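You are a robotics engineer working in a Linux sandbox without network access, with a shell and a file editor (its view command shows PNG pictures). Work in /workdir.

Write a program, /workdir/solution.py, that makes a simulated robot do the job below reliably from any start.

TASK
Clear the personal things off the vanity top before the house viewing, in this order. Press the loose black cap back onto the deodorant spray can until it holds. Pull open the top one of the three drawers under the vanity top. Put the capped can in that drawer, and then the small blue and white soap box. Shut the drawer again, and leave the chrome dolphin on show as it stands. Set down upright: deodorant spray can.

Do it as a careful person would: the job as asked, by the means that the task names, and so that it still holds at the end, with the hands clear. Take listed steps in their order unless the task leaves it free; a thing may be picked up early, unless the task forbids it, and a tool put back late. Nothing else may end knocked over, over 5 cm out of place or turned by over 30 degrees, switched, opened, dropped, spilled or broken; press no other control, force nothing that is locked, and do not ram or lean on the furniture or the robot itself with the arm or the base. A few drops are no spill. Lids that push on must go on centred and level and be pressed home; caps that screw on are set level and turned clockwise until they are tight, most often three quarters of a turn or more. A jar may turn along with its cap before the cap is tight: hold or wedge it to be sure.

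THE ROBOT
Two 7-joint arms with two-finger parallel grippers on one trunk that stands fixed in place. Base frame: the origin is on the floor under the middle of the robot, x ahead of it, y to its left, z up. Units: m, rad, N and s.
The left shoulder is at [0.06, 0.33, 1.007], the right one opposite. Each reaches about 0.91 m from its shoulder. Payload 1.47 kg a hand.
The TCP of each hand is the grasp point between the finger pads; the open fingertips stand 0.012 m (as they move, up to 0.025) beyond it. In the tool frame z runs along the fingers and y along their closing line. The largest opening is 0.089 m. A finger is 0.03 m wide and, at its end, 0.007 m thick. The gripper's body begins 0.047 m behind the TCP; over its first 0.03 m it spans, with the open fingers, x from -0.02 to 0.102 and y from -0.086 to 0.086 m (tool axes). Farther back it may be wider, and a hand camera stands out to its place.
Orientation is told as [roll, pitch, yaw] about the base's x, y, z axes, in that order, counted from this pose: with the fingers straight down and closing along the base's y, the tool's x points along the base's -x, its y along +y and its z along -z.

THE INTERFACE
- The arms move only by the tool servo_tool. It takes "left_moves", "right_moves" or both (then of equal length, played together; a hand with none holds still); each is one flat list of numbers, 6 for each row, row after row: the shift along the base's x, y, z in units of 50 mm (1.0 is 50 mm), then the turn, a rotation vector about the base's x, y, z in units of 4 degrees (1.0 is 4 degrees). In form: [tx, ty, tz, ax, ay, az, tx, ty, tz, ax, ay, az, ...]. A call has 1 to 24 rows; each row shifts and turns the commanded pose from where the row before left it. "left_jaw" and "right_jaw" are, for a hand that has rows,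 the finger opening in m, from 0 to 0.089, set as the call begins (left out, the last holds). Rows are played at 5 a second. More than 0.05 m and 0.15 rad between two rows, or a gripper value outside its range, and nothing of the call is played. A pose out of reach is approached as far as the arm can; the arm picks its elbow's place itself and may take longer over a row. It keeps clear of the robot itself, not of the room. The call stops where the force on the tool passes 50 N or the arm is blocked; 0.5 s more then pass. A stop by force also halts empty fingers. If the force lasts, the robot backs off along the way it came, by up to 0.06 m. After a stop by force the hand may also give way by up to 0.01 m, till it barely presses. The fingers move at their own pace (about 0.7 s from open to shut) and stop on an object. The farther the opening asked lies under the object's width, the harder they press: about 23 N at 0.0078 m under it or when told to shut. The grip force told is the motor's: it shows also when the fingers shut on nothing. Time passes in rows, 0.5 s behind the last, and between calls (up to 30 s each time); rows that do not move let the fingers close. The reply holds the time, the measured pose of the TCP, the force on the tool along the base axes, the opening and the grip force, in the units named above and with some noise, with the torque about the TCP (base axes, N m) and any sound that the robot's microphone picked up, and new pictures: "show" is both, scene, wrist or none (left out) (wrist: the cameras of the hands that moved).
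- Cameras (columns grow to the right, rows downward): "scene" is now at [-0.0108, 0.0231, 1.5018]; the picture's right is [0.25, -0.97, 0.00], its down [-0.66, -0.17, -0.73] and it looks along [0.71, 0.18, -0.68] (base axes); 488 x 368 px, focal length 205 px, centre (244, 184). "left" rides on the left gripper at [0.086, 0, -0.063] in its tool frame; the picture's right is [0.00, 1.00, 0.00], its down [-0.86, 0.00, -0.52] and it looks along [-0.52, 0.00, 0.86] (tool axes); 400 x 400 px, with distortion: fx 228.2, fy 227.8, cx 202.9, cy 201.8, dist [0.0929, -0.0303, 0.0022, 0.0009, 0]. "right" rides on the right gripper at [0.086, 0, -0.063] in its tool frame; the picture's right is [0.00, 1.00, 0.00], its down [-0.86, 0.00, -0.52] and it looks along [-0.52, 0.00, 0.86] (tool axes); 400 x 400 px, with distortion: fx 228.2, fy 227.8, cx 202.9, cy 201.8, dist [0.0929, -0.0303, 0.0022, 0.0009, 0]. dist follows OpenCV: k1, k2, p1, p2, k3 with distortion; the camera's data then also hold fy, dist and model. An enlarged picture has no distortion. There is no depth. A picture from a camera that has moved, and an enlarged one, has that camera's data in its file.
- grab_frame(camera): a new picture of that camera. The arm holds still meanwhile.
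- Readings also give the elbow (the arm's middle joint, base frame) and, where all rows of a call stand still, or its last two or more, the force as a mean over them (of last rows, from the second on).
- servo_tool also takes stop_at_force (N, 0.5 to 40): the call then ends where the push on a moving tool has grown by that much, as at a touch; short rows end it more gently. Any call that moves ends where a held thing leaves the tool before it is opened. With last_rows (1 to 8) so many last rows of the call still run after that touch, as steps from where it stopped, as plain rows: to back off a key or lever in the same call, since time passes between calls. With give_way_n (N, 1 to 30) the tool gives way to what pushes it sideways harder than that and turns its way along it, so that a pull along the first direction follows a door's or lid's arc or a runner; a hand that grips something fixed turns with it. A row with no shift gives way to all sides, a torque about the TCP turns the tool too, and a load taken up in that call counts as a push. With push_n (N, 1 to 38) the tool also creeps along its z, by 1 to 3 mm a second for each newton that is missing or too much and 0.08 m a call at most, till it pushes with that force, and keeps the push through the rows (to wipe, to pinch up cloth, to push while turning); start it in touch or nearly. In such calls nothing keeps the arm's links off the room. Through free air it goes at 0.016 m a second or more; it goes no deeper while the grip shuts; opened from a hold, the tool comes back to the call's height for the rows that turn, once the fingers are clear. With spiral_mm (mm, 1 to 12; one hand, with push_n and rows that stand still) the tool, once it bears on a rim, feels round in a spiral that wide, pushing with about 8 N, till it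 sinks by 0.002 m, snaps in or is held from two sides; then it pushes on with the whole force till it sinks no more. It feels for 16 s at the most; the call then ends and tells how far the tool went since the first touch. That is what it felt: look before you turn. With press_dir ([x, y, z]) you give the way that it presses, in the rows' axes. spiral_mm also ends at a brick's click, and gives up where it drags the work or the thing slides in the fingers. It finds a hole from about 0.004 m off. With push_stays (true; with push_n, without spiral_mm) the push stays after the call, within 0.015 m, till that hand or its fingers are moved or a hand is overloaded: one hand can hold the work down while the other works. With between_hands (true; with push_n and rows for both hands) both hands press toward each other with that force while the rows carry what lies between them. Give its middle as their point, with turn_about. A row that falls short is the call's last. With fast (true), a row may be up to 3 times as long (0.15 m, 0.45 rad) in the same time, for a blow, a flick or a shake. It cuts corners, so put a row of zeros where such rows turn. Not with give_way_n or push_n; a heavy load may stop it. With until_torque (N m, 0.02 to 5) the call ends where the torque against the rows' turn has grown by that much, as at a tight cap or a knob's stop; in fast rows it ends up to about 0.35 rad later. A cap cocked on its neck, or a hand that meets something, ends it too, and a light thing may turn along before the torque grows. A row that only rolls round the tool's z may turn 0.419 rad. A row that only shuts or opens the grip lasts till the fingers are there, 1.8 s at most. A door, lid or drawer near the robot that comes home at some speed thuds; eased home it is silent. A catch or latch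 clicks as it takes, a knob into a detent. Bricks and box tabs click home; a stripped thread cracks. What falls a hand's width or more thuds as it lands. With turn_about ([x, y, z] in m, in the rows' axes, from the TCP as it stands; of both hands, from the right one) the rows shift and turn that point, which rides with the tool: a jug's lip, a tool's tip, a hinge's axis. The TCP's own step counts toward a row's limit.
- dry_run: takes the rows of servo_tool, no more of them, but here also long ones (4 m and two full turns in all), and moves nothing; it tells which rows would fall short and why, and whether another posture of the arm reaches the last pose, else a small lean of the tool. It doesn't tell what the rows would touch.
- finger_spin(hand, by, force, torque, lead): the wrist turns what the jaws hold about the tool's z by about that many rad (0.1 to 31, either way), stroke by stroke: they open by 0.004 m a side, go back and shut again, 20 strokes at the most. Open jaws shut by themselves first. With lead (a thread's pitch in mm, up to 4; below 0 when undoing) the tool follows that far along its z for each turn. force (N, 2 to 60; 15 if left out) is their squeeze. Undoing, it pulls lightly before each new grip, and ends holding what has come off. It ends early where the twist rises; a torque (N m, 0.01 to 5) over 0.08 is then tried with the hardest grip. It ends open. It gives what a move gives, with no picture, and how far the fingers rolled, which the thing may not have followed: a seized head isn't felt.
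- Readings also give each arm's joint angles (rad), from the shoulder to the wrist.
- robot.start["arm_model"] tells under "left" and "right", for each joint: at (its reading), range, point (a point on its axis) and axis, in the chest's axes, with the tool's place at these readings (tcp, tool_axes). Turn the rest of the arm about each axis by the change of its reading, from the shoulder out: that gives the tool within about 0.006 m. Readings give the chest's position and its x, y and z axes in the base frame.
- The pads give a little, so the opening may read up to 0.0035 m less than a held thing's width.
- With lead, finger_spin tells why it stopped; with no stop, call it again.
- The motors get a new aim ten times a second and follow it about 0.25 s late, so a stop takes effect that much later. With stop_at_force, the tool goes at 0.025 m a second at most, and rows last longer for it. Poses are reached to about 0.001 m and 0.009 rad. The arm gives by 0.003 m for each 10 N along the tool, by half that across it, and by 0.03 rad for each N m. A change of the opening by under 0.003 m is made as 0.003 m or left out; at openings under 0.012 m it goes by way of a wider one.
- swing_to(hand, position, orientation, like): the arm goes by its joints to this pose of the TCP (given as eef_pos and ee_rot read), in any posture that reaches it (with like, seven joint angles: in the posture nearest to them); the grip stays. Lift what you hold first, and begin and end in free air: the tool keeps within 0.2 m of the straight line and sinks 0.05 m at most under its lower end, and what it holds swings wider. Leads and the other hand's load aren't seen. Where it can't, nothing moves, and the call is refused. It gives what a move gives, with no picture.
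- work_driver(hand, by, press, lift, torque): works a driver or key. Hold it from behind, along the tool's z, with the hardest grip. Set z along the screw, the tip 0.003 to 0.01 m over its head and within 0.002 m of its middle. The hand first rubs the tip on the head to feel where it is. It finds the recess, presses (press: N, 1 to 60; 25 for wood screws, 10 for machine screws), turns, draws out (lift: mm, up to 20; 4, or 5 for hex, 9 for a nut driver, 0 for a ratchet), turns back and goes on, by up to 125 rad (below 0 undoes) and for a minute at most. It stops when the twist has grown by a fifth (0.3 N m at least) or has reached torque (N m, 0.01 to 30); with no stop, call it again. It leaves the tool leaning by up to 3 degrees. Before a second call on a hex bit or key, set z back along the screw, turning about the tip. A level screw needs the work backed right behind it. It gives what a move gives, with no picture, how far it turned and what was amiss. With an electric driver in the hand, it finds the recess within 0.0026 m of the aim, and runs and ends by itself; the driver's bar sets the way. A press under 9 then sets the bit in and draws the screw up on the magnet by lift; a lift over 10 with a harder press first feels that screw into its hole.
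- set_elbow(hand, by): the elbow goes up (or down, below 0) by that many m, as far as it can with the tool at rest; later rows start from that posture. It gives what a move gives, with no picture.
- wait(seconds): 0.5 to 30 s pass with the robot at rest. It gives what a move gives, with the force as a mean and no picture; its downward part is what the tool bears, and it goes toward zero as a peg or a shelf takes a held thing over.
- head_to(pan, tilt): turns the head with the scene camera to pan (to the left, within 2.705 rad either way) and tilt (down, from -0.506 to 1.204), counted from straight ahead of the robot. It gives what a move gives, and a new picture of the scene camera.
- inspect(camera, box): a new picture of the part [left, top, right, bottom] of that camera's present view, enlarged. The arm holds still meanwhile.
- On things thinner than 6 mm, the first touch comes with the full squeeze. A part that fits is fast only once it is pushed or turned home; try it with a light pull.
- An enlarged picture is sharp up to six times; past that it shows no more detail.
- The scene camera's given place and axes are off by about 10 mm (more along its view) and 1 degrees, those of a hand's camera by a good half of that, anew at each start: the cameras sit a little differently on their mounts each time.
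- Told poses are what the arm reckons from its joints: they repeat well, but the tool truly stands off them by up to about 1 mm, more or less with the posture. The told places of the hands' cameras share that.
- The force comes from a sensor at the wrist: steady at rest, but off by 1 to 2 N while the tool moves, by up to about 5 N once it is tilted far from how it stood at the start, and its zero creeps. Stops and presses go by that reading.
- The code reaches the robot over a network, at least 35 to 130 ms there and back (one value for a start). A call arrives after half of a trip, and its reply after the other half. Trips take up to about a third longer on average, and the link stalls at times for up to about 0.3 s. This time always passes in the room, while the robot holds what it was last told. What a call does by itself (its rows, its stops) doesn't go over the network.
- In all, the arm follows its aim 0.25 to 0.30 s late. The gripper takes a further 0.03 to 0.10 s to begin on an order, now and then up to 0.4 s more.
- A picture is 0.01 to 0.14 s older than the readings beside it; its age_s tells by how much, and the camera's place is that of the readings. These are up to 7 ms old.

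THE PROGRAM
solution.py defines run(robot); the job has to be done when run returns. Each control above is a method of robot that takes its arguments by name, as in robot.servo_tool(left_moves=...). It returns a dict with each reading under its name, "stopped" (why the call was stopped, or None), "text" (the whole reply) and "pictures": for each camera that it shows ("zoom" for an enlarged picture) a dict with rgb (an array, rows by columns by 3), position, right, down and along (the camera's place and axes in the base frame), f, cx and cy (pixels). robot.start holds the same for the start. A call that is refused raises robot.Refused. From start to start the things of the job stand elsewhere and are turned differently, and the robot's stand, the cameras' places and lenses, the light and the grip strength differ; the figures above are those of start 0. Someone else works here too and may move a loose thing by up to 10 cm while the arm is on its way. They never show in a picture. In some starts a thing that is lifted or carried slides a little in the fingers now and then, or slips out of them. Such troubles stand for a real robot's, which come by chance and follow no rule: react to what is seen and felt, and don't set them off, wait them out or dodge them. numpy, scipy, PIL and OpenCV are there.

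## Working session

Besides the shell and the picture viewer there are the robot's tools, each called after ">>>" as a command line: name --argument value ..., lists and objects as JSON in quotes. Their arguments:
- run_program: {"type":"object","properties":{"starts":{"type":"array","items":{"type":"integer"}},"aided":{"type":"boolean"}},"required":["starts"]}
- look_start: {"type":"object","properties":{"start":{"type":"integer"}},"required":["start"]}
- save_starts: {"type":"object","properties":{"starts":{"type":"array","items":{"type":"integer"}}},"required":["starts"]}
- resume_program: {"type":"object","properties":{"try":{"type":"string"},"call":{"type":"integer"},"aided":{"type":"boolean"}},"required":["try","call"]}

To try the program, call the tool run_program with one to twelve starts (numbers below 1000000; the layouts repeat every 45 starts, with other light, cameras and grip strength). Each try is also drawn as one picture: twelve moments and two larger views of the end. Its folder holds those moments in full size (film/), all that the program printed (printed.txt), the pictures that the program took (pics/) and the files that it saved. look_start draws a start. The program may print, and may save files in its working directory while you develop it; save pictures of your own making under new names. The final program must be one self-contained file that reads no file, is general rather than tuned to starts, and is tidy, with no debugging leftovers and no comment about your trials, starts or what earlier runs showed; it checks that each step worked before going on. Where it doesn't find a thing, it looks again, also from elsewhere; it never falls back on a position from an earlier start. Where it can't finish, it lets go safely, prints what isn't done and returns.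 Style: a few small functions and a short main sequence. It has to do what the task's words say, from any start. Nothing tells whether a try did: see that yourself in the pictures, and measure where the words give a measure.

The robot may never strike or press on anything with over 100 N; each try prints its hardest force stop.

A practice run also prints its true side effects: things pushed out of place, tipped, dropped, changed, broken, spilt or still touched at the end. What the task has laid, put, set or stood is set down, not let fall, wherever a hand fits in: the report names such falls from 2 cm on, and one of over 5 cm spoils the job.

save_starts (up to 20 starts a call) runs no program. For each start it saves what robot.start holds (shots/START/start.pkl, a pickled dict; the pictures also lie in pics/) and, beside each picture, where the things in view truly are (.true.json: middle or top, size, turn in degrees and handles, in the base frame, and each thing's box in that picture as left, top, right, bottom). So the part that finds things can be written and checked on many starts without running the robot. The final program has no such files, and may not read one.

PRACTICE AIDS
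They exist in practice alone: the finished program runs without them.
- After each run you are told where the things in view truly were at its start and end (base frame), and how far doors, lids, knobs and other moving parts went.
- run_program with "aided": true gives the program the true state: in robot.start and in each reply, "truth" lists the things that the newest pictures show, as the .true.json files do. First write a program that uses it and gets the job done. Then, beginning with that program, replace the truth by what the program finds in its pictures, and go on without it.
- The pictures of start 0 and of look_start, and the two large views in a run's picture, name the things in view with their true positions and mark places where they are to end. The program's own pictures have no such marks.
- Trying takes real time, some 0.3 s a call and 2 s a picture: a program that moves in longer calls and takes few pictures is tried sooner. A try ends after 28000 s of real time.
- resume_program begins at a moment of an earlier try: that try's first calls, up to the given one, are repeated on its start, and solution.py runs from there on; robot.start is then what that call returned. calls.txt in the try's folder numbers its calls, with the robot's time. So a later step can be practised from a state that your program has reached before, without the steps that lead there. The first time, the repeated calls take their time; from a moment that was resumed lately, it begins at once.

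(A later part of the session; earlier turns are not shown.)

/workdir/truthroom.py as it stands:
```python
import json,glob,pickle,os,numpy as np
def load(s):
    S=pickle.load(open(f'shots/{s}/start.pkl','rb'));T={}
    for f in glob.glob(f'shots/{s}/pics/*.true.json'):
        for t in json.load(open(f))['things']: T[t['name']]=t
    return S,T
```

>>> run_program --starts '[3]' --aided true

```text
start 3: the program ran to its end; ended at 20 s after 15 calls; force stops 0; side effects: none; picture: runs/012_start3/film.png
truly, at the start (base frame, m): deodorant can middle [0.676, -0.093, 0.927], turned -56.0 degrees; vanity top drawer middle [0.743, 0.01, 0.638], slid to 0.0 (shut 0.0, open 0.293); soap box middle [0.907, 0.03, 0.867], turned 88.0 degrees
truly, at the end (base frame, m): deodorant can middle [0.676, -0.093, 0.927], turned -56.0 degrees; vanity top drawer middle [0.743, 0.01, 0.638], slid to 0.0 (shut 0.0, open 0.293); soap box middle [0.767, 0.079, 0.867], turned 93.0 degrees; lid middle [0.73, -0.2, 0.871], turned 180.0 degrees; side basin cold tap middle [0.96, 0.465, 0.919], turned to 0.0 degrees (shut 0.0, open 90.0)
truly, parts that move: vanity top drawer slides from 0 (shut) to 293 (open) mm: 0 at the start, 0 to 0 on the way, 0 at the end; side basin cold tap turns from 0 (shut) to 90 (open) degrees: 0 at the start, 0 to 0 on the way, 0 at the end
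 t 9.3 [0.8369, 0.0567, 0.9889] [-0.005, 1.149, 2.799] F [-0.3, -0.7, -0.3] T [0.06, -0.09, 0.16] w 0.0 23.2 q [0.326, 0.82, 0.08, 1.401, 0.276, -0.237, -0.307] None {}
 t 10.6 [0.8858, 0.0348, 0.9222] [-0.005, 1.147, 2.798] F [-0.5, -0.6, -0.6] T [0.04, -0.12, 0.15] w 0.0 23.1 q [0.375, 1.175, 0.002, 0.953, 0.274, -0.136, -0.26] None {}
    [0.907, 0.03, 0.867] 88.0 0
  stopped stopped in row 1 (left hand): the force on the tool changed by as much as was asked; the commanded pose now lies on the row's line, as far along as the tool got
touch t 12.4 [0.8869, 0.036, 0.9066] [0.006, 1.155, 2.81] F [-0.3, -0.9, 0.4] T [0.05, -0.06, 0.14] w 0.0 23.0 q [0.363, 1.215, 0.028, 0.929, 0.26, -0.162, -0.265] stopped in row 1 (left hand): the force on the tool changed by as much as was asked; the commanded pose now lies on the row's line, as far along as the tool got {}
[0.88626374 0.0355665  0.90790365]
    [0.907, 0.03, 0.867] 88.0 0
drag3 t 14.4 [0.8371, 0.0526, 0.9064] [0.005, 1.161, 2.81] F [1.4, -1.3, 3.1] T [0.05, -0.11, 0.15] w 0.0 21.7 q [0.284, 0.991, 0.152, 1.368, 0.209, -0.387, -0.297] None {}
    [0.863, 0.045, 0.867] 89.0 0
drag6 t 16.6 [0.7881, 0.0692, 0.9064] [0.01, 1.162, 2.813] F [1.6, -1.5, 5.2] T [0.02, -0.19, 0.15] w 0.0 21.7 q [0.225, 0.845, 0.209, 1.67, 0.169, -0.538, -0.276] None {}
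    [0.816, 0.062, 0.867] 93.0 0
drag10 t 18.6 [0.7392, 0.086, 0.9062] [0.009, 1.171, 2.813] F [1.2, -1.1, 10.2] T [0.0, -0.25, 0.17] w 0.0 22.8 q [0.18, 0.728, 0.243, 1.918, 0.14, -0.672, -0.244] None {}
    [0.768, 0.078, 0.867] 93.0 0
    [0.767, 0.079, 0.867] 93.0 0
```

```bash
cd /workdir; sed "s/ q \[[^]]*\]//" runs/012_start3/printed.txt | cut -c1-150
```

```text
 t 9.3 [0.8369, 0.0567, 0.9889] [-0.005, 1.149, 2.799] F [-0.3, -0.7, -0.3] T [0.06, -0.09, 0.16] w 0.0 23.2 None {}
 t 10.6 [0.8858, 0.0348, 0.9222] [-0.005, 1.147, 2.798] F [-0.5, -0.6, -0.6] T [0.04, -0.12, 0.15] w 0.0 23.1 None {}
    [0.907, 0.03, 0.867] 88.0 0
  stopped stopped in row 1 (left hand): the force on the tool changed by as much as was asked; the commanded pose now lies on the row's line, as far a
touch t 12.4 [0.8869, 0.036, 0.9066] [0.006, 1.155, 2.81] F [-0.3, -0.9, 0.4] T [0.05, -0.06, 0.14] w 0.0 23.0 stopped in row 1 (left hand): the force
[0.88626374 0.0355665  0.90790365]
    [0.907, 0.03, 0.867] 88.0 0
drag3 t 14.4 [0.8371, 0.0526, 0.9064] [0.005, 1.161, 2.81] F [1.4, -1.3, 3.1] T [0.05, -0.11, 0.15] w 0.0 21.7 None {}
    [0.863, 0.045, 0.867] 89.0 0
drag6 t 16.6 [0.7881, 0.0692, 0.9064] [0.01, 1.162, 2.813] F [1.6, -1.5, 5.2] T [0.02, -0.19, 0.15] w 0.0 21.7 None {}
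    [0.816, 0.062, 0.867] 93.0 0
drag10 t 18.6 [0.7392, 0.086, 0.9062] [0.009, 1.171, 2.813] F [1.2, -1.1, 10.2] T [0.0, -0.25, 0.17] w 0.0 22.8 None {}
    [0.768, 0.078, 0.867] 93.0 0
    [0.767, 0.079, 0.867] 93.0 0
```

```bash
cd /workdir && ls && cat src/a_base.py src/b_arm.py
```

```text
__pycache__
cal0.py
cal1.py
fing.py
geo.py
lib0.py
ml.py
mont.py
pics
runs
shots
solution.py
src
start0
summ.py
t1.py
t2.py
t3.py
t4.py
tplan.py
truthroom.py
v
"""Cap the deodorant can, then put it and the soap box away in the vanity's top drawer.

Poses are 4 x 4 matrices in the base frame. The vanity's frame has its origin on the floor
under the top knob, x into the vanity and y to the left along it.
"""
from collections import namedtuple

import cv2
import numpy as np
from scipy.ndimage import map_coordinates
from scipy.optimize import least_squares
from scipy.spatial.transform import Rotation

HANDS = ("left", "right")
OPEN = 0.089

# Sizes of the furniture and of the things (m).
TOP_Z, FLOOR_Z, KNOB_Z = 0.85, 0.596, (0.68, 0.47, 0.26)
RADIUS, CAP_H, CAN_H, CAP_SEAT = 0.024, 0.043, 0.154, 0.123
SOAP = np.array([0.092, 0.062, 0.034])
DOLPHIN = np.array([0.139, 0.064, 0.136])


class Failed(Exception):
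    """A step cannot be done."""


# ---------------------------------------------------------------- geometry

def shift(x=0.0, y=0.0, z=0.0):
    pose = np.eye(4)
    pose[:3, 3] = x, y, z
    return pose


def turn(x=0.0, y=0.0, z=0.0):
    pose = np.eye(4)
    pose[:3, :3] = cv2.Rodrigues(np.array([x, y, z], float))[0]
    return pose


def apply(pose, points):
    return np.asarray(points) @ pose[:3, :3].T + pose[:3, 3]


def unit(v):
    return v / np.maximum(np.linalg.norm(v, axis=-1, keepdims=True), 1e-12)


def heading(v):
    return np.arctan2(v[1], v[0])


def gap(a, b):
    return np.linalg.norm(a[:3, 3] - b[:3, 3])


def difference(a, b):
    """Shift and rotation vector that lead from pose(s) a to pose(s) b."""
    rotation = b[..., :3, :3] @ np.swapaxes(a[..., :3, :3], -1, -2)
    return b[..., :3, 3] - a[..., :3, 3], Rotation.from_matrix(rotation).as_rotvec()


DOWN = turn(y=np.pi)


def aim(point, azimuth, tilt, roll=0.0):
    """Tool pose whose fingers lean from straight down toward azimuth; camera ahead at roll 0."""
    return shift(*point) @ turn(z=azimuth) @ turn(y=-tilt) @ turn(z=np.pi + roll) @ DOWN


def at_height(poses, z):
    """The pose(s), raised to z where they are lower."""
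    poses = poses.copy()
    poses[..., 2, 3] = np.maximum(poses[..., 2, 3], z)
    return poses


# ---------------------------------------------------------------- arm model

def hand_spheres(jaw):
    """Spheres [x, y, z, radius] in the tool frame that fill the hand at this opening."""
    y, reach = jaw / 2, 0.013 * np.sqrt(max(0.0, 1 - (jaw / OPEN) ** 2))
    side = [(0.008, y + 0.004, reach, 0.007), (-0.008, y + 0.004, reach, 0.007),
            (0.006, y + 0.005, reach - 0.018, 0.009), (-0.006, y + 0.005, reach - 0.018, 0.009),
            (0, y + 0.012, reach - 0.036, 0.012), (0, y + 0.028, reach - 0.052, 0.014),
            (0, y / 2 + 0.034, -0.072, 0.014), (0, 0.024, -0.074, 0.027), (0, 0.02, -0.1, 0.034)]
    middle = [(0, 0, -0.074, 0.027), (0, 0, -0.13, 0.04), (0, 0, -0.165, 0.041),
              (0, 0, -0.205, 0.045), (0, 0, -0.245, 0.05),
              (0.088, 0, -0.076, 0.022), (0.058, 0, -0.105, 0.012), (-0.043, 0, -0.108, 0.025)]
    return np.array(side + [(a, -b, c, r) for a, b, c, r in side] + middle)


class Arm:
    """Kinematics of one arm, for many postures at once."""

    def __init__(self, start, hand):
        model, chest = start["arm_model"][hand], np.array(start["chest axes"]).T
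        self.rest, self.limits = np.array(model["at"]), np.array(model["range"])
        self.points = np.array(model["point"]) @ chest.T + start["chest position"]
        self.axes = unit(np.array(model["axis"]) @ chest.T)
        self.tool = shift(*(chest @ model["tcp"] + start["chest position"]))
        self.tool[:3, :3] = Rotation.from_matrix(chest @ np.array(model["tool_axes"]).T).as_matrix()
        self.twists = np.zeros((7, 4, 4))
        self.twists[:, :3, :3] = np.cross(np.eye(3), self.axes[:, None])
        self.twists[:, :3, 3] = np.cross(self.points, self.axes)
        self.shoulder, self.sign = self.points[0], np.sign(self.axes[0, 2])
        _, _, upper, elbow, wrist, _, _ = self.points
        along = self.axes[4] * np.sign(self.axes[4] @ (wrist - elbow))
        side = -self.axes[5]
        self.spheres = [(1, (upper + self.shoulder) / 2, 0.08), (2, upper, 0.06), (3, elbow, 0.095),
                        (3, wrist - 0.32 * along, 0.065), (3, wrist - 0.24 * along, 0.055),
                        (4, wrist - 0.17 * along, 0.052), (4, wrist - 0.15 * along + 0.05 * side, 0.05),
                        (4, wrist - 0.11 * along + 0.08 * side, 0.042),
                        (4, wrist - 0.06 * along + 0.085 * side, 0.04),
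                        (4, wrist + 0.075 * side, 0.05), (5, wrist, 0.058)]

    def links(self, q):
        """How each link has moved from rest, and the tool's pose."""
        moves, total = [], np.eye(4)
        for twist, angle in zip(self.twists, (q - self.rest).T[:, :, None, None]):
            total = total @ (np.eye(4) + np.sin(angle) * twist + (1 - np.cos(angle)) * (twist @ twist))
            moves.append(total)
        return np.stack(moves, 1), total @ self.tool

    def solve(self, q, goal, rounds):
        """Least joint motion toward the goal poses, as the servo does it. Returns q and its miss."""
        for left in range(rounds, -1, -1):
            moves, tool = self.links(q)
            offset, rotation = difference(tool, goal)
            error = np.hstack([offset, 0.3 * rotation])
            if left:
                axes = np.einsum("nkij,kj->nki", moves[..., :3, :3], self.axes)
                points = np.einsum("nkij,kj->nki", moves[..., :3, :3], self.points) + moves[..., :3, 3]
                jac = np.concatenate([np.cross(axes, tool[:, None, :3, 3] - points), 0.3 * axes], 2)
                square = jac.transpose(0, 2, 1) @ jac + 1e-4 * np.eye(6)
                step = (jac @ np.linalg.solve(square, error[..., None]))[..., 0]
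                q = q + step * np.minimum(1, 0.4 / (np.abs(step).max(1, keepdims=True) + 1e-9))
        return q, np.linalg.norm(error, axis=1)

    def posture(self, goal, swivel=0.0):
        """Elbow-up postures for the goal poses."""
        wrist = goal[:, :3, 3] - 0.25 * goal[:, :3, 2] - self.shoulder
        q = np.tile([0, 0.3, 0, 1.7, 0, 0.8, 0], (len(goal), 1))
        q[:, 0] = self.sign * np.arctan2(wrist[:, 1], wrist[:, 0]) - 0.7 * swivel
        q[:, 2] = swivel
        moves, tool = self.links(q)
        roll = (difference(tool, goal)[1] * (moves[:, 6, :3, :3] @ self.axes[6])).sum(1)
        q[:, 6] += roll
        q, miss = self.solve(q, goal, 18)
        q[:, ::2] = (q[:, ::2] + np.pi) % (2 * np.pi) - np.pi
        return q, miss

    def body(self, q, jaw, load=None):
        """Centres and radii of the spheres that fill the arm, the hand and its load."""
        moves, tool = self.links(q)
        local = np.broadcast_to(hand_spheres(jaw), (len(q),) + hand_spheres(jaw).shape)
        if load is not None:
            local = np.concatenate([local, load], 1)
        arm = np.stack([moves[:, k, :3, :3] @ p + moves[:, k, :3, 3] for k, p, _ in self.spheres], 1)
        hand = local[..., :3] @ tool[:, :3, :3].transpose(0, 2, 1) + tool[:, None, :3, 3]
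        radii = np.concatenate([[r for _, _, r in self.spheres], local[0, :, 3]])
        return np.concatenate([arm, hand], 1), radii
```

```bash
cd /workdir && cat src/c_room.py src/d_plan.py tplan.py
```

```text
# ---------------------------------------------------------------- what is in the way

FURNITURE = [  # x, y and z ranges in the vanity's frame
    ((0.0, 0.6), (-1.2, 1.2), (0.78, TOP_Z)),       # top
    ((0.015, 0.6), (0.19, 1.2), (0.0, 0.78)),       # cabinet left of, right of and under the drawer
    ((0.015, 0.6), (-1.2, -0.19), (0.0, 0.78)),
    ((0.0, 0.6), (-0.19, 0.19), (0.0, 0.56)),
    ((0.425, 0.6), (-1.2, 1.2), (TOP_Z, 2.0)),      # mirror wall
    ((-1.0, 0.0), (-1.2, -0.54), (0.0, 0.87)),      # side wing, its taps and its wall
    ((-0.5, 0.0), (-1.2, -0.85), (TOP_Z, 1.04)),
    ((-1.5, 0.6), (-1.2, -1.0), (TOP_Z, 2.0)),
    ((0.04, 0.45), (0.28, 0.83), (TOP_Z, 0.87)),    # basin and its taps
    ((0.27, 0.45), (0.42, 0.68), (TOP_Z, 1.02)),
    ((0.2, 0.45), (-1.0, -0.75), (TOP_Z, 1.3)),     # vase and its flowers
    ((0.05, 0.45), (-1.0, -0.6), (1.3, 2.0)),
    ((-0.45, 0.6), (0.93, 1.4), (0.0, 1.1)),        # chest at the left end
]
DRAWER = [  # the same for the shut drawer: floor, sides, front wall and front panel
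    ((0.03, 0.39), (-0.19, 0.19), (0.565, FLOOR_Z)),
    ((0.03, 0.39), (0.177, 0.195), (0.565, 0.705)),
    ((0.03, 0.39), (-0.195, -0.177), (0.565, 0.705)),
    ((0.024, 0.058), (-0.215, 0.215), (0.565, 0.705)),
    ((0.015, 0.034), (-0.215, 0.215), (0.715, 0.78)),
]
PLATE = ((-0.2, 0.162), (-0.462, 0.462), (0.68, 0.74))
TRUNK = [PLATE, ((-0.13, -0.05), (-0.04, 0.04), (0.74, 1.5)), ((-0.15, 0.06), (-0.1, 0.1), (1.42, 1.6))]
SIZES = {"cap": (2 * RADIUS, 2 * RADIUS, CAP_H), "can": (2 * RADIUS, 2 * RADIUS, CAN_H),
         "capped can": (2 * RADIUS, 2 * RADIUS, CAP_SEAT + CAP_H), "soap box": SOAP, "dolphin": DOLPHIN}
ROUND = ("cap", "can", "capped can")

Solid = namedtuple("Solid", "pose half rounding")  # a box whose edges along its z are rounded


def solid(frame, ranges, rounding=0.0):
    low, high = np.array(ranges, float).T
    return Solid(frame @ shift(*(low + high) / 2), (high - low) / 2 - (rounding, rounding, 0), rounding)


def thing_solid(name, pose, margin=0.0):
    """A thing's pose has its origin in the middle of its foot."""
    x, y, z = SIZES[name]
    rounding = {"soap box": 0.004, "dolphin": 0.02}.get(name, RADIUS) + margin
    x, y = x / 2 + margin, y / 2 + margin
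    return solid(pose, ((-x, x), (-y, y), (-margin, z + margin)), rounding)


def distance(points, body):
    out = np.maximum(np.abs((points - body.pose[:3, 3]) @ body.pose[:3, :3]) - body.half, 0)
    flat = np.maximum(np.hypot(out[..., 0], out[..., 1]) - body.rounding, 0)
    return np.hypot(flat, out[..., 2])


class Room:
    """What is known so far: the vanity's pose, how far the drawer is out, and the loose things."""

    def __init__(self):
        self.vanity, self.out = None, 0.0
        self.things, self.brushes = {}, []

    def drawer(self):
        return self.vanity @ shift(-self.out)

    def knob(self):
        return self.drawer() @ shift(z=KNOB_Z[0])

    def solids(self, skip=()):
        found = [solid(self.vanity, ranges) for ranges in FURNITURE]
        if "drawer" not in skip:
            found += [solid(self.drawer(), ranges) for ranges in DRAWER]
            found += [brush._replace(pose=self.drawer() @ brush.pose) for brush in self.brushes]
        return found + [thing_solid(name, pose, 0.01 if name == "dolphin" else 0.003)
                        for name, pose in self.things.items() if name not in skip]

    def travel(self):
        """How far the drawer can come out before its front nears the robot's own plate."""
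        front = apply(self.vanity, [(0.015, y, 0.71) for y in np.linspace(-0.215, 0.215, 44)])
        plate = solid(np.eye(4), PLATE)
        return next((out for out in np.arange(0.275, 0.1, -0.005)
                     if distance(front - out * self.vanity[:3, 0], plate).min() > 0.008), 0.1)


# ---------------------------------------------------------------- planning

FREE_Z = 1.12                                    # the tool swings freely above this height
LOOK_BACK = 0.13                                 # first look at a thing from this far behind its grip
TILTS = (-0.9, -0.6, -0.3, 0.0, 0.25, 0.5, 0.7, 0.9, 1.1, 1.3)
TURNS = np.array([turn(z=a) for a in np.arange(24) * np.pi / 12])
RELEASE = {"cap": 0.07, "can": 0.07, "capped can": 0.07, "soap box": 0.076}

Plan = namedtuple("Plan", "cost hand posture poses")


class Planner:
    """Tries out straight tool paths on the arm model; an infinite cost means it can't be done."""

    def __init__(self, arms, room):
        self.arms, self.room = arms, room

    def crowding(self, hand, centres, radii, skip, own=0):
        """Grows as spheres come within 3 cm of anything. The first `own` ones may touch the trunk."""
        trunk = [solid(np.eye(4), ranges) for ranges in TRUNK]
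        for name, arm in self.arms.items():
            top = 1.08 if name == hand else 1.4
            trunk.append(solid(shift(*arm.shoulder[:2]), ((-0.1, 0.1), (-0.1, 0.1), (0.8, top)), 0.1))
        room = [(distance(centres, body) - radii).min(1) for body in self.room.solids(skip)]
        room = np.array(room + [(distance(centres[:, own:], body) - radii[own:]).min(1) for body in trunk])
        return np.where(room.min(0) < 0.002, np.inf, (np.maximum(1 - room / 0.03, 0) ** 2).sum(0))

    def strain(self, hand, q, jaw, load=None, skip=()):
        """Cost of postures: things close by, joints near their ends and a stretched elbow."""
        arm = self.arms[hand]
        low = np.maximum(arm.limits[:, 0], (-9, -1.3, -9, 0.55, -9, -1.2, -9))
        high = np.minimum(arm.limits[:, 1], (9, 1.75, 9, 2.8, 9, 2.3, 9))
        spare = np.minimum(q - low, high - q)
        cost = (np.maximum(1 - spare / 0.4, 0) ** 2).sum(1) + 0.03 * (q[:, 4] ** 2 + q[:, 5] ** 2 / 4)
        cost[spare.min(1) < 0.05] = np.inf
        return cost + self.crowding(hand, *arm.body(q, jaw, load), skip, own=4)

    def stand(self, hand, poses, jaw, load=None, skip=()):
        """The best posture for each tool pose, and its cost."""
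        arm, local = self.arms[hand], hand_spheres(jaw)
        centres = local[:, :3] @ poses[:, :3, :3].transpose(0, 2, 1) + poses[:, None, :3, 3]
        wrists = poses[:, :3, 3] - 0.247 * poses[:, :3, 2]
        near = np.flatnonzero(np.linalg.norm(wrists - arm.shoulder, axis=1) < 0.72)
        near = near[np.isfinite(self.crowding(hand, centres[near], local[:, 3], skip))] if len(near) else near
        best, costs = np.zeros((len(poses), 7)), np.full(len(poses), np.inf)
        for swivel in (0.0, 0.7, -0.7) if len(near) else ():
            q, miss = arm.posture(poses[near], swivel)
            cost = self.strain(hand, q, jaw, None if load is None else load[near], skip) + 0.2 * abs(swivel)
            better = (miss < 0.001) & (cost < costs[near])
            best[near[better]], costs[near[better]] = q[better], cost[better]
        return best, costs

    def trace(self, hand, q, costs, way, jaw, load=None, skip=()):
        """Follow straight lines through the way's poses. Returns the last postures and worst costs."""
        arm, q, costs = self.arms[hand], q.copy(), costs.copy()
        for goal in way:
            live = np.flatnonzero(np.isfinite(costs))
            if not len(live):
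                break
            first = arm.links(q[live])[1]
            offset, rotation = difference(first, goal[live])
            steps = int(1 + max(np.linalg.norm(offset, axis=1).max() / 0.02,
                                np.linalg.norm(rotation, axis=1).max() / 0.12))
            for part in np.arange(1, steps + 1) / steps:
                pose = first.copy()
                pose[:, :3, :3] = Rotation.from_rotvec(part * rotation).as_matrix() @ first[:, :3, :3]
                pose[:, :3, 3] += part * offset
                moved, miss = arm.solve(q[live], pose, 2)
                cost = self.strain(hand, moved, jaw, None if load is None else load[live], skip)
                cost[(miss > 0.002) | (np.abs(moved - q[live]).max(1) > 0.3)] = np.inf
                q[live], costs[live] = moved, np.maximum(costs[live], cost)
                keep = np.isfinite(cost)
                live, first, offset, rotation = live[keep], first[keep], offset[keep], rotation[keep]
                if not len(live):
                    break
        return q, costs

    def approach(self, hand, poses, back, jaw, skip=()):
        """Postures at the poses and high above `back`, and the cost of coming down from there."""
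        q, costs = self.stand(hand, poses, jaw, skip=skip)
        high, costs = self.trace(hand, q, costs, [back, at_height(back, FREE_Z)], jaw, skip=skip)
        return q, high, costs

    def carry(self, name, goals, goal_costs, onto=None):
        """The cheapest way for one hand to take a thing and set it down at one of the goal poses."""
        holds, kinds, picks = grips(name, self.room.things[name])
        loads = np.array([load_spheres(name, hold) for hold in holds])
        plans = [self.carry_with(hand, name, holds, loads, kinds, picks, goals, goal_costs, onto)
                 for hand in HANDS]
        return min(filter(None, plans), key=lambda plan: plan.cost, default=None)

    def carry_with(self, hand, name, holds, loads, kinds, picks, goals, goal_costs, onto):
        jaw, skip = RELEASE[name], (name, onto)
        backs = picks @ shift(z=-LOOK_BACK)
        q_pick, q_high, pick_costs = self.approach(hand, picks, backs, OPEN, (name,))
        usable = np.unique(kinds[np.isfinite(pick_costs)])
        if not len(usable):
            return None
        place_kinds = np.repeat(usable, len(goals))
        places = (goals[None] @ holds[usable, None]).reshape(-1, 4, 4)
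        q_place, place_costs = self.stand(hand, places, jaw, loads[place_kinds], skip)
        leaves = places @ shift(z=-0.07) if onto else places
        _, place_costs = self.trace(hand, q_place, place_costs, [leaves, at_height(leaves, 1.0)], jaw, skip=skip)
        place_costs += np.tile(goal_costs, len(usable))
        i, j = np.nonzero((kinds[:, None] == place_kinds) & np.isfinite(pick_costs[:, None] + place_costs))
        costs = pick_costs[i] + place_costs[j] + 0.1 * np.abs(q_pick[i] - q_place[j]).sum(1)
        order = np.argsort(costs)[:600]
        for chunk in np.array_split(order, len(order) // 100 + 1) if len(order) else ():
            a, b = i[chunk], j[chunk]
            for rise in (0.2,) if onto else (0.03, 0.07, 0.2):
                z = np.maximum(TOP_Z + rise + places[b, 2, 3] - goals[b % len(goals), 2, 3], picks[a, 2, 3] + 0.03)
                way = [at_height(picks[a], z), at_height(places[b], z), places[b]]
                load, start = loads[kinds[a]], np.zeros(len(a))
                q, cost = self.trace(hand, q_pick[a], start, way[:2], jaw, load, (name,))
                q, cost = self.trace(hand, q, cost, way[2:], jaw, load, skip)
                q, cost = self.trace(hand, q, cost, [leaves[b], at_height(leaves[b], FREE_Z)], jaw, skip=skip)
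                k = np.argmin(cost + costs[chunk])
                if np.isfinite(cost[k]):
                    poses = dict(back=backs[a[k]], pick=picks[a[k]], lift=way[0][k], over=way[1][k],
                                 place=way[2][k], leave=leaves[b[k]])
                    return Plan(cost[k] + costs[chunk[k]] + 2 * rise, hand, q_high[a[k]], poses)
        return None

    def slide(self, ends):
        """A grip on the knob that takes the drawer to the first of these openings that can be reached."""
        room, was = self.room, self.room.out
        holds = np.array([turn(x=roll) @ aim((-0.004, 0, 0), np.pi, tilt)
                          for roll in np.arange(-1.2, 1.3, 0.2) for tilt in (-0.6, -0.75, -0.95)])
        grip = room.knob() @ holds
        back = room.knob() @ shift(-0.03) @ holds @ shift(z=-0.07)
        starts = {hand: self.approach(hand, grip, back, 0.06) for hand in HANDS}
        for end in ends:
            plans = []
            for hand, (q, q_high, costs) in starts.items():
                for room.out in np.linspace(was, end, 8)[1:]:
                    grip_now = room.knob() @ holds
                    q, costs = self.trace(hand, q, costs, [grip_now], 0.04, skip=("drawer",))
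                leave = room.knob() @ shift(-0.012) @ holds @ shift(z=-0.05)
                _, costs = self.trace(hand, q, costs, [leave, at_height(leave, FREE_Z)], 0.06)
                k = np.argmin(costs)
                plans.append(Plan(costs[k], hand, q_high[k],
                                  dict(back=back[k], grip=grip[k], end=grip_now[k], leave=leave[k])))
            room.out = was
            best = min(plans, key=lambda plan: plan.cost)
            if np.isfinite(best.cost):
                return best
        return None


def upright(pose):
    return pose[2, 2] > 0.9


def grips(name, pose):
    """Tool poses relative to the thing, and for each way to take it the number of one and its pose."""
    size = np.array(SIZES[name])
    if name in ROUND and abs(pose[2, 2]) > 0.7:
        depth = 0.01 if name == "cap" else 0.03 if name == "capped can" else 0.037
        point = apply(pose, (0, 0, size[2] / 2)) + (0, 0, size[2] / 2 - depth)
        holds = np.linalg.inv(pose) @ np.array([aim(point, 0, tilt) for tilt in TILTS])
        picks = (pose @ TURNS)[None] @ holds[:, None]
        return holds, np.repeat(np.arange(len(holds)), len(TURNS)), picks.reshape(-1, 4, 4)
    point = apply(pose, (0, 0, size[2] / 2))
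    point[2] += max(0.029 - np.abs(pose[2, :3]) @ size / 2, 0) if name == "soap box" else 0.005
    level = [k for k in range(3) if abs(pose[2, k]) < 0.7]
    long = 2 if name in ROUND else max(level, key=lambda k: size[k])
    picks = np.array([aim(point, heading(way * pose[:3, long]), tilt) for way in (1, -1) for tilt in TILTS])
    return np.linalg.inv(pose) @ picks, np.arange(len(picks)), picks


def load_spheres(name, hold):
    """Spheres in the tool frame that fill a held thing, but for the foot that it is set down on."""
    x, y, z = SIZES[name]
    if name == "soap box":
        spheres = [(a * (x / 2 - 0.01), b * (y / 2 - 0.01), 0.02, 0.013) for a in (-1, 0, 1) for b in (-1, 1)]
    else:
        spheres = [(0, 0, h, RADIUS + 0.001) for h in np.linspace(0.032, max(z - 0.02, 0.032), 5)]
    spheres = np.array(spheres)
    return np.column_stack([apply(np.linalg.inv(hold), spheres[:, :3]), spheres[:, 3]])


def drawer_spots(room, name):
    """Upright poses on the free part of the drawer's floor, and costs that keep room for the soap."""
    others = room.solids((name,))[len(FURNITURE) + 1:]
    xs = np.arange(0.1, max(room.out, 0.12) + 0.001, 0.02)
    feet = np.array([room.drawer() @ shift(x, y, FLOOR_Z) for x in xs for y in np.arange(-0.135, 0.14, 0.03)])
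    goals = (feet[:, None] @ TURNS[None]).reshape(-1, 4, 4)
    x, y, _ = SIZES[name]
    rim = [(a * x / 2, b * y / 2, 0.01) for a in (-1, 0, 1) for b in (-1, 0, 1)] if name == "soap box" \
        else TURNS[:, :3, 0] * RADIUS + (0, 0, 0.01)
    rims = np.array(rim) @ goals[:, :3, :3].transpose(0, 2, 1) + goals[:, None, :3, 3]
    spare = np.min([distance(rims, body).min(1) for body in others], 0)
    costs = np.maximum(1 - spare / 0.03, 0) ** 2
    if name != "soap box":
        costs += 6 * (0.135 - np.abs(apply(np.linalg.inv(room.vanity), goals[:, :3, 3])[:, 1]))
    return goals[spare > 0.008], costs[spare > 0.008]


import sys,time
exec(''.join(open(f'src/{f}.py').read() for f in('a_base','b_arm','c_room','d_plan')))
from truthroom import *
def desc(p,k='pick'):
    if p is None: return 'NONE'
    T=p.poses[k];t=np.arctan2(T[2,0],-T[2,2]);return f"{p.hand[0]} c{p.cost:.1f} t{t:+.1f}"
def mk(s):
    S,T=load(s);room=Room();d=T['vanity top drawer']
    room.vanity=shift(*d['handles'][0][:2])@turn(z=heading(-np.array(d['axis'])))
    room.things['cap']=room.vanity@shift(.148,-.21,TOP_Z)
    room.things['can']=shift(*T['deodorant can']['centre'][:2],TOP_Z)
    room.things['soap box']=shift(*T['soap box']['centre'][:2],TOP_Z)@turn(z=np.radians(T['soap box']['yaw']))
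    D=json.load(open('dolphins.json')) if os.path.exists('dolphins.json') else {}
    if str(s) in D: room.things['dolphin']=room.vanity@shift(*D[str(s)],TOP_Z)
    room.brushes=[solid(shift(x,y,FLOOR_Z),((-.087,.087),(-.016,.016),(0,.031))) for x,y in((.204,-.042),(.293,-.126))]
    return room,Planner({h:Arm(S,h) for h in HANDS},room)
if __name__=='__main__':
  for s in [int(a) for a in sys.argv[1:]] or range(45):
    t=time.time();room,P=mk(s);out=f'{s:2d} '
    p=P.carry('cap',room.things['can']@shift(z=CAP_SEAT)@TURNS,np.zeros(24),'can');out+='cap '+desc(p)
    del room.things['cap'];room.things['capped can']=room.things.pop('can')
    tr=room.travel();p=P.slide(np.arange(tr,.1,-.02))
    if p: room.out=gap(p.poses['grip'],p.poses['end'])
    out+=f' | open {tr:.3f} {room.out:.3f} '+desc(p,'grip')
    for n in('capped can','soap box'):
        p=P.carry(n,*drawer_spots(room,n));out+=f' | {n[:4]} '+desc(p)
        if p:
            room.things[n]=p.poses['place']@np.linalg.inv(p.poses['pick'])@room.things[n]
            out+=f" {(np.linalg.inv(room.drawer())@room.things[n])[:2,3].round(2)}"
    p=P.slide([0]);out+=' | shut '+desc(p,'grip')
    print(out,f'{time.time()-t:.0f}s',flush=True)
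```

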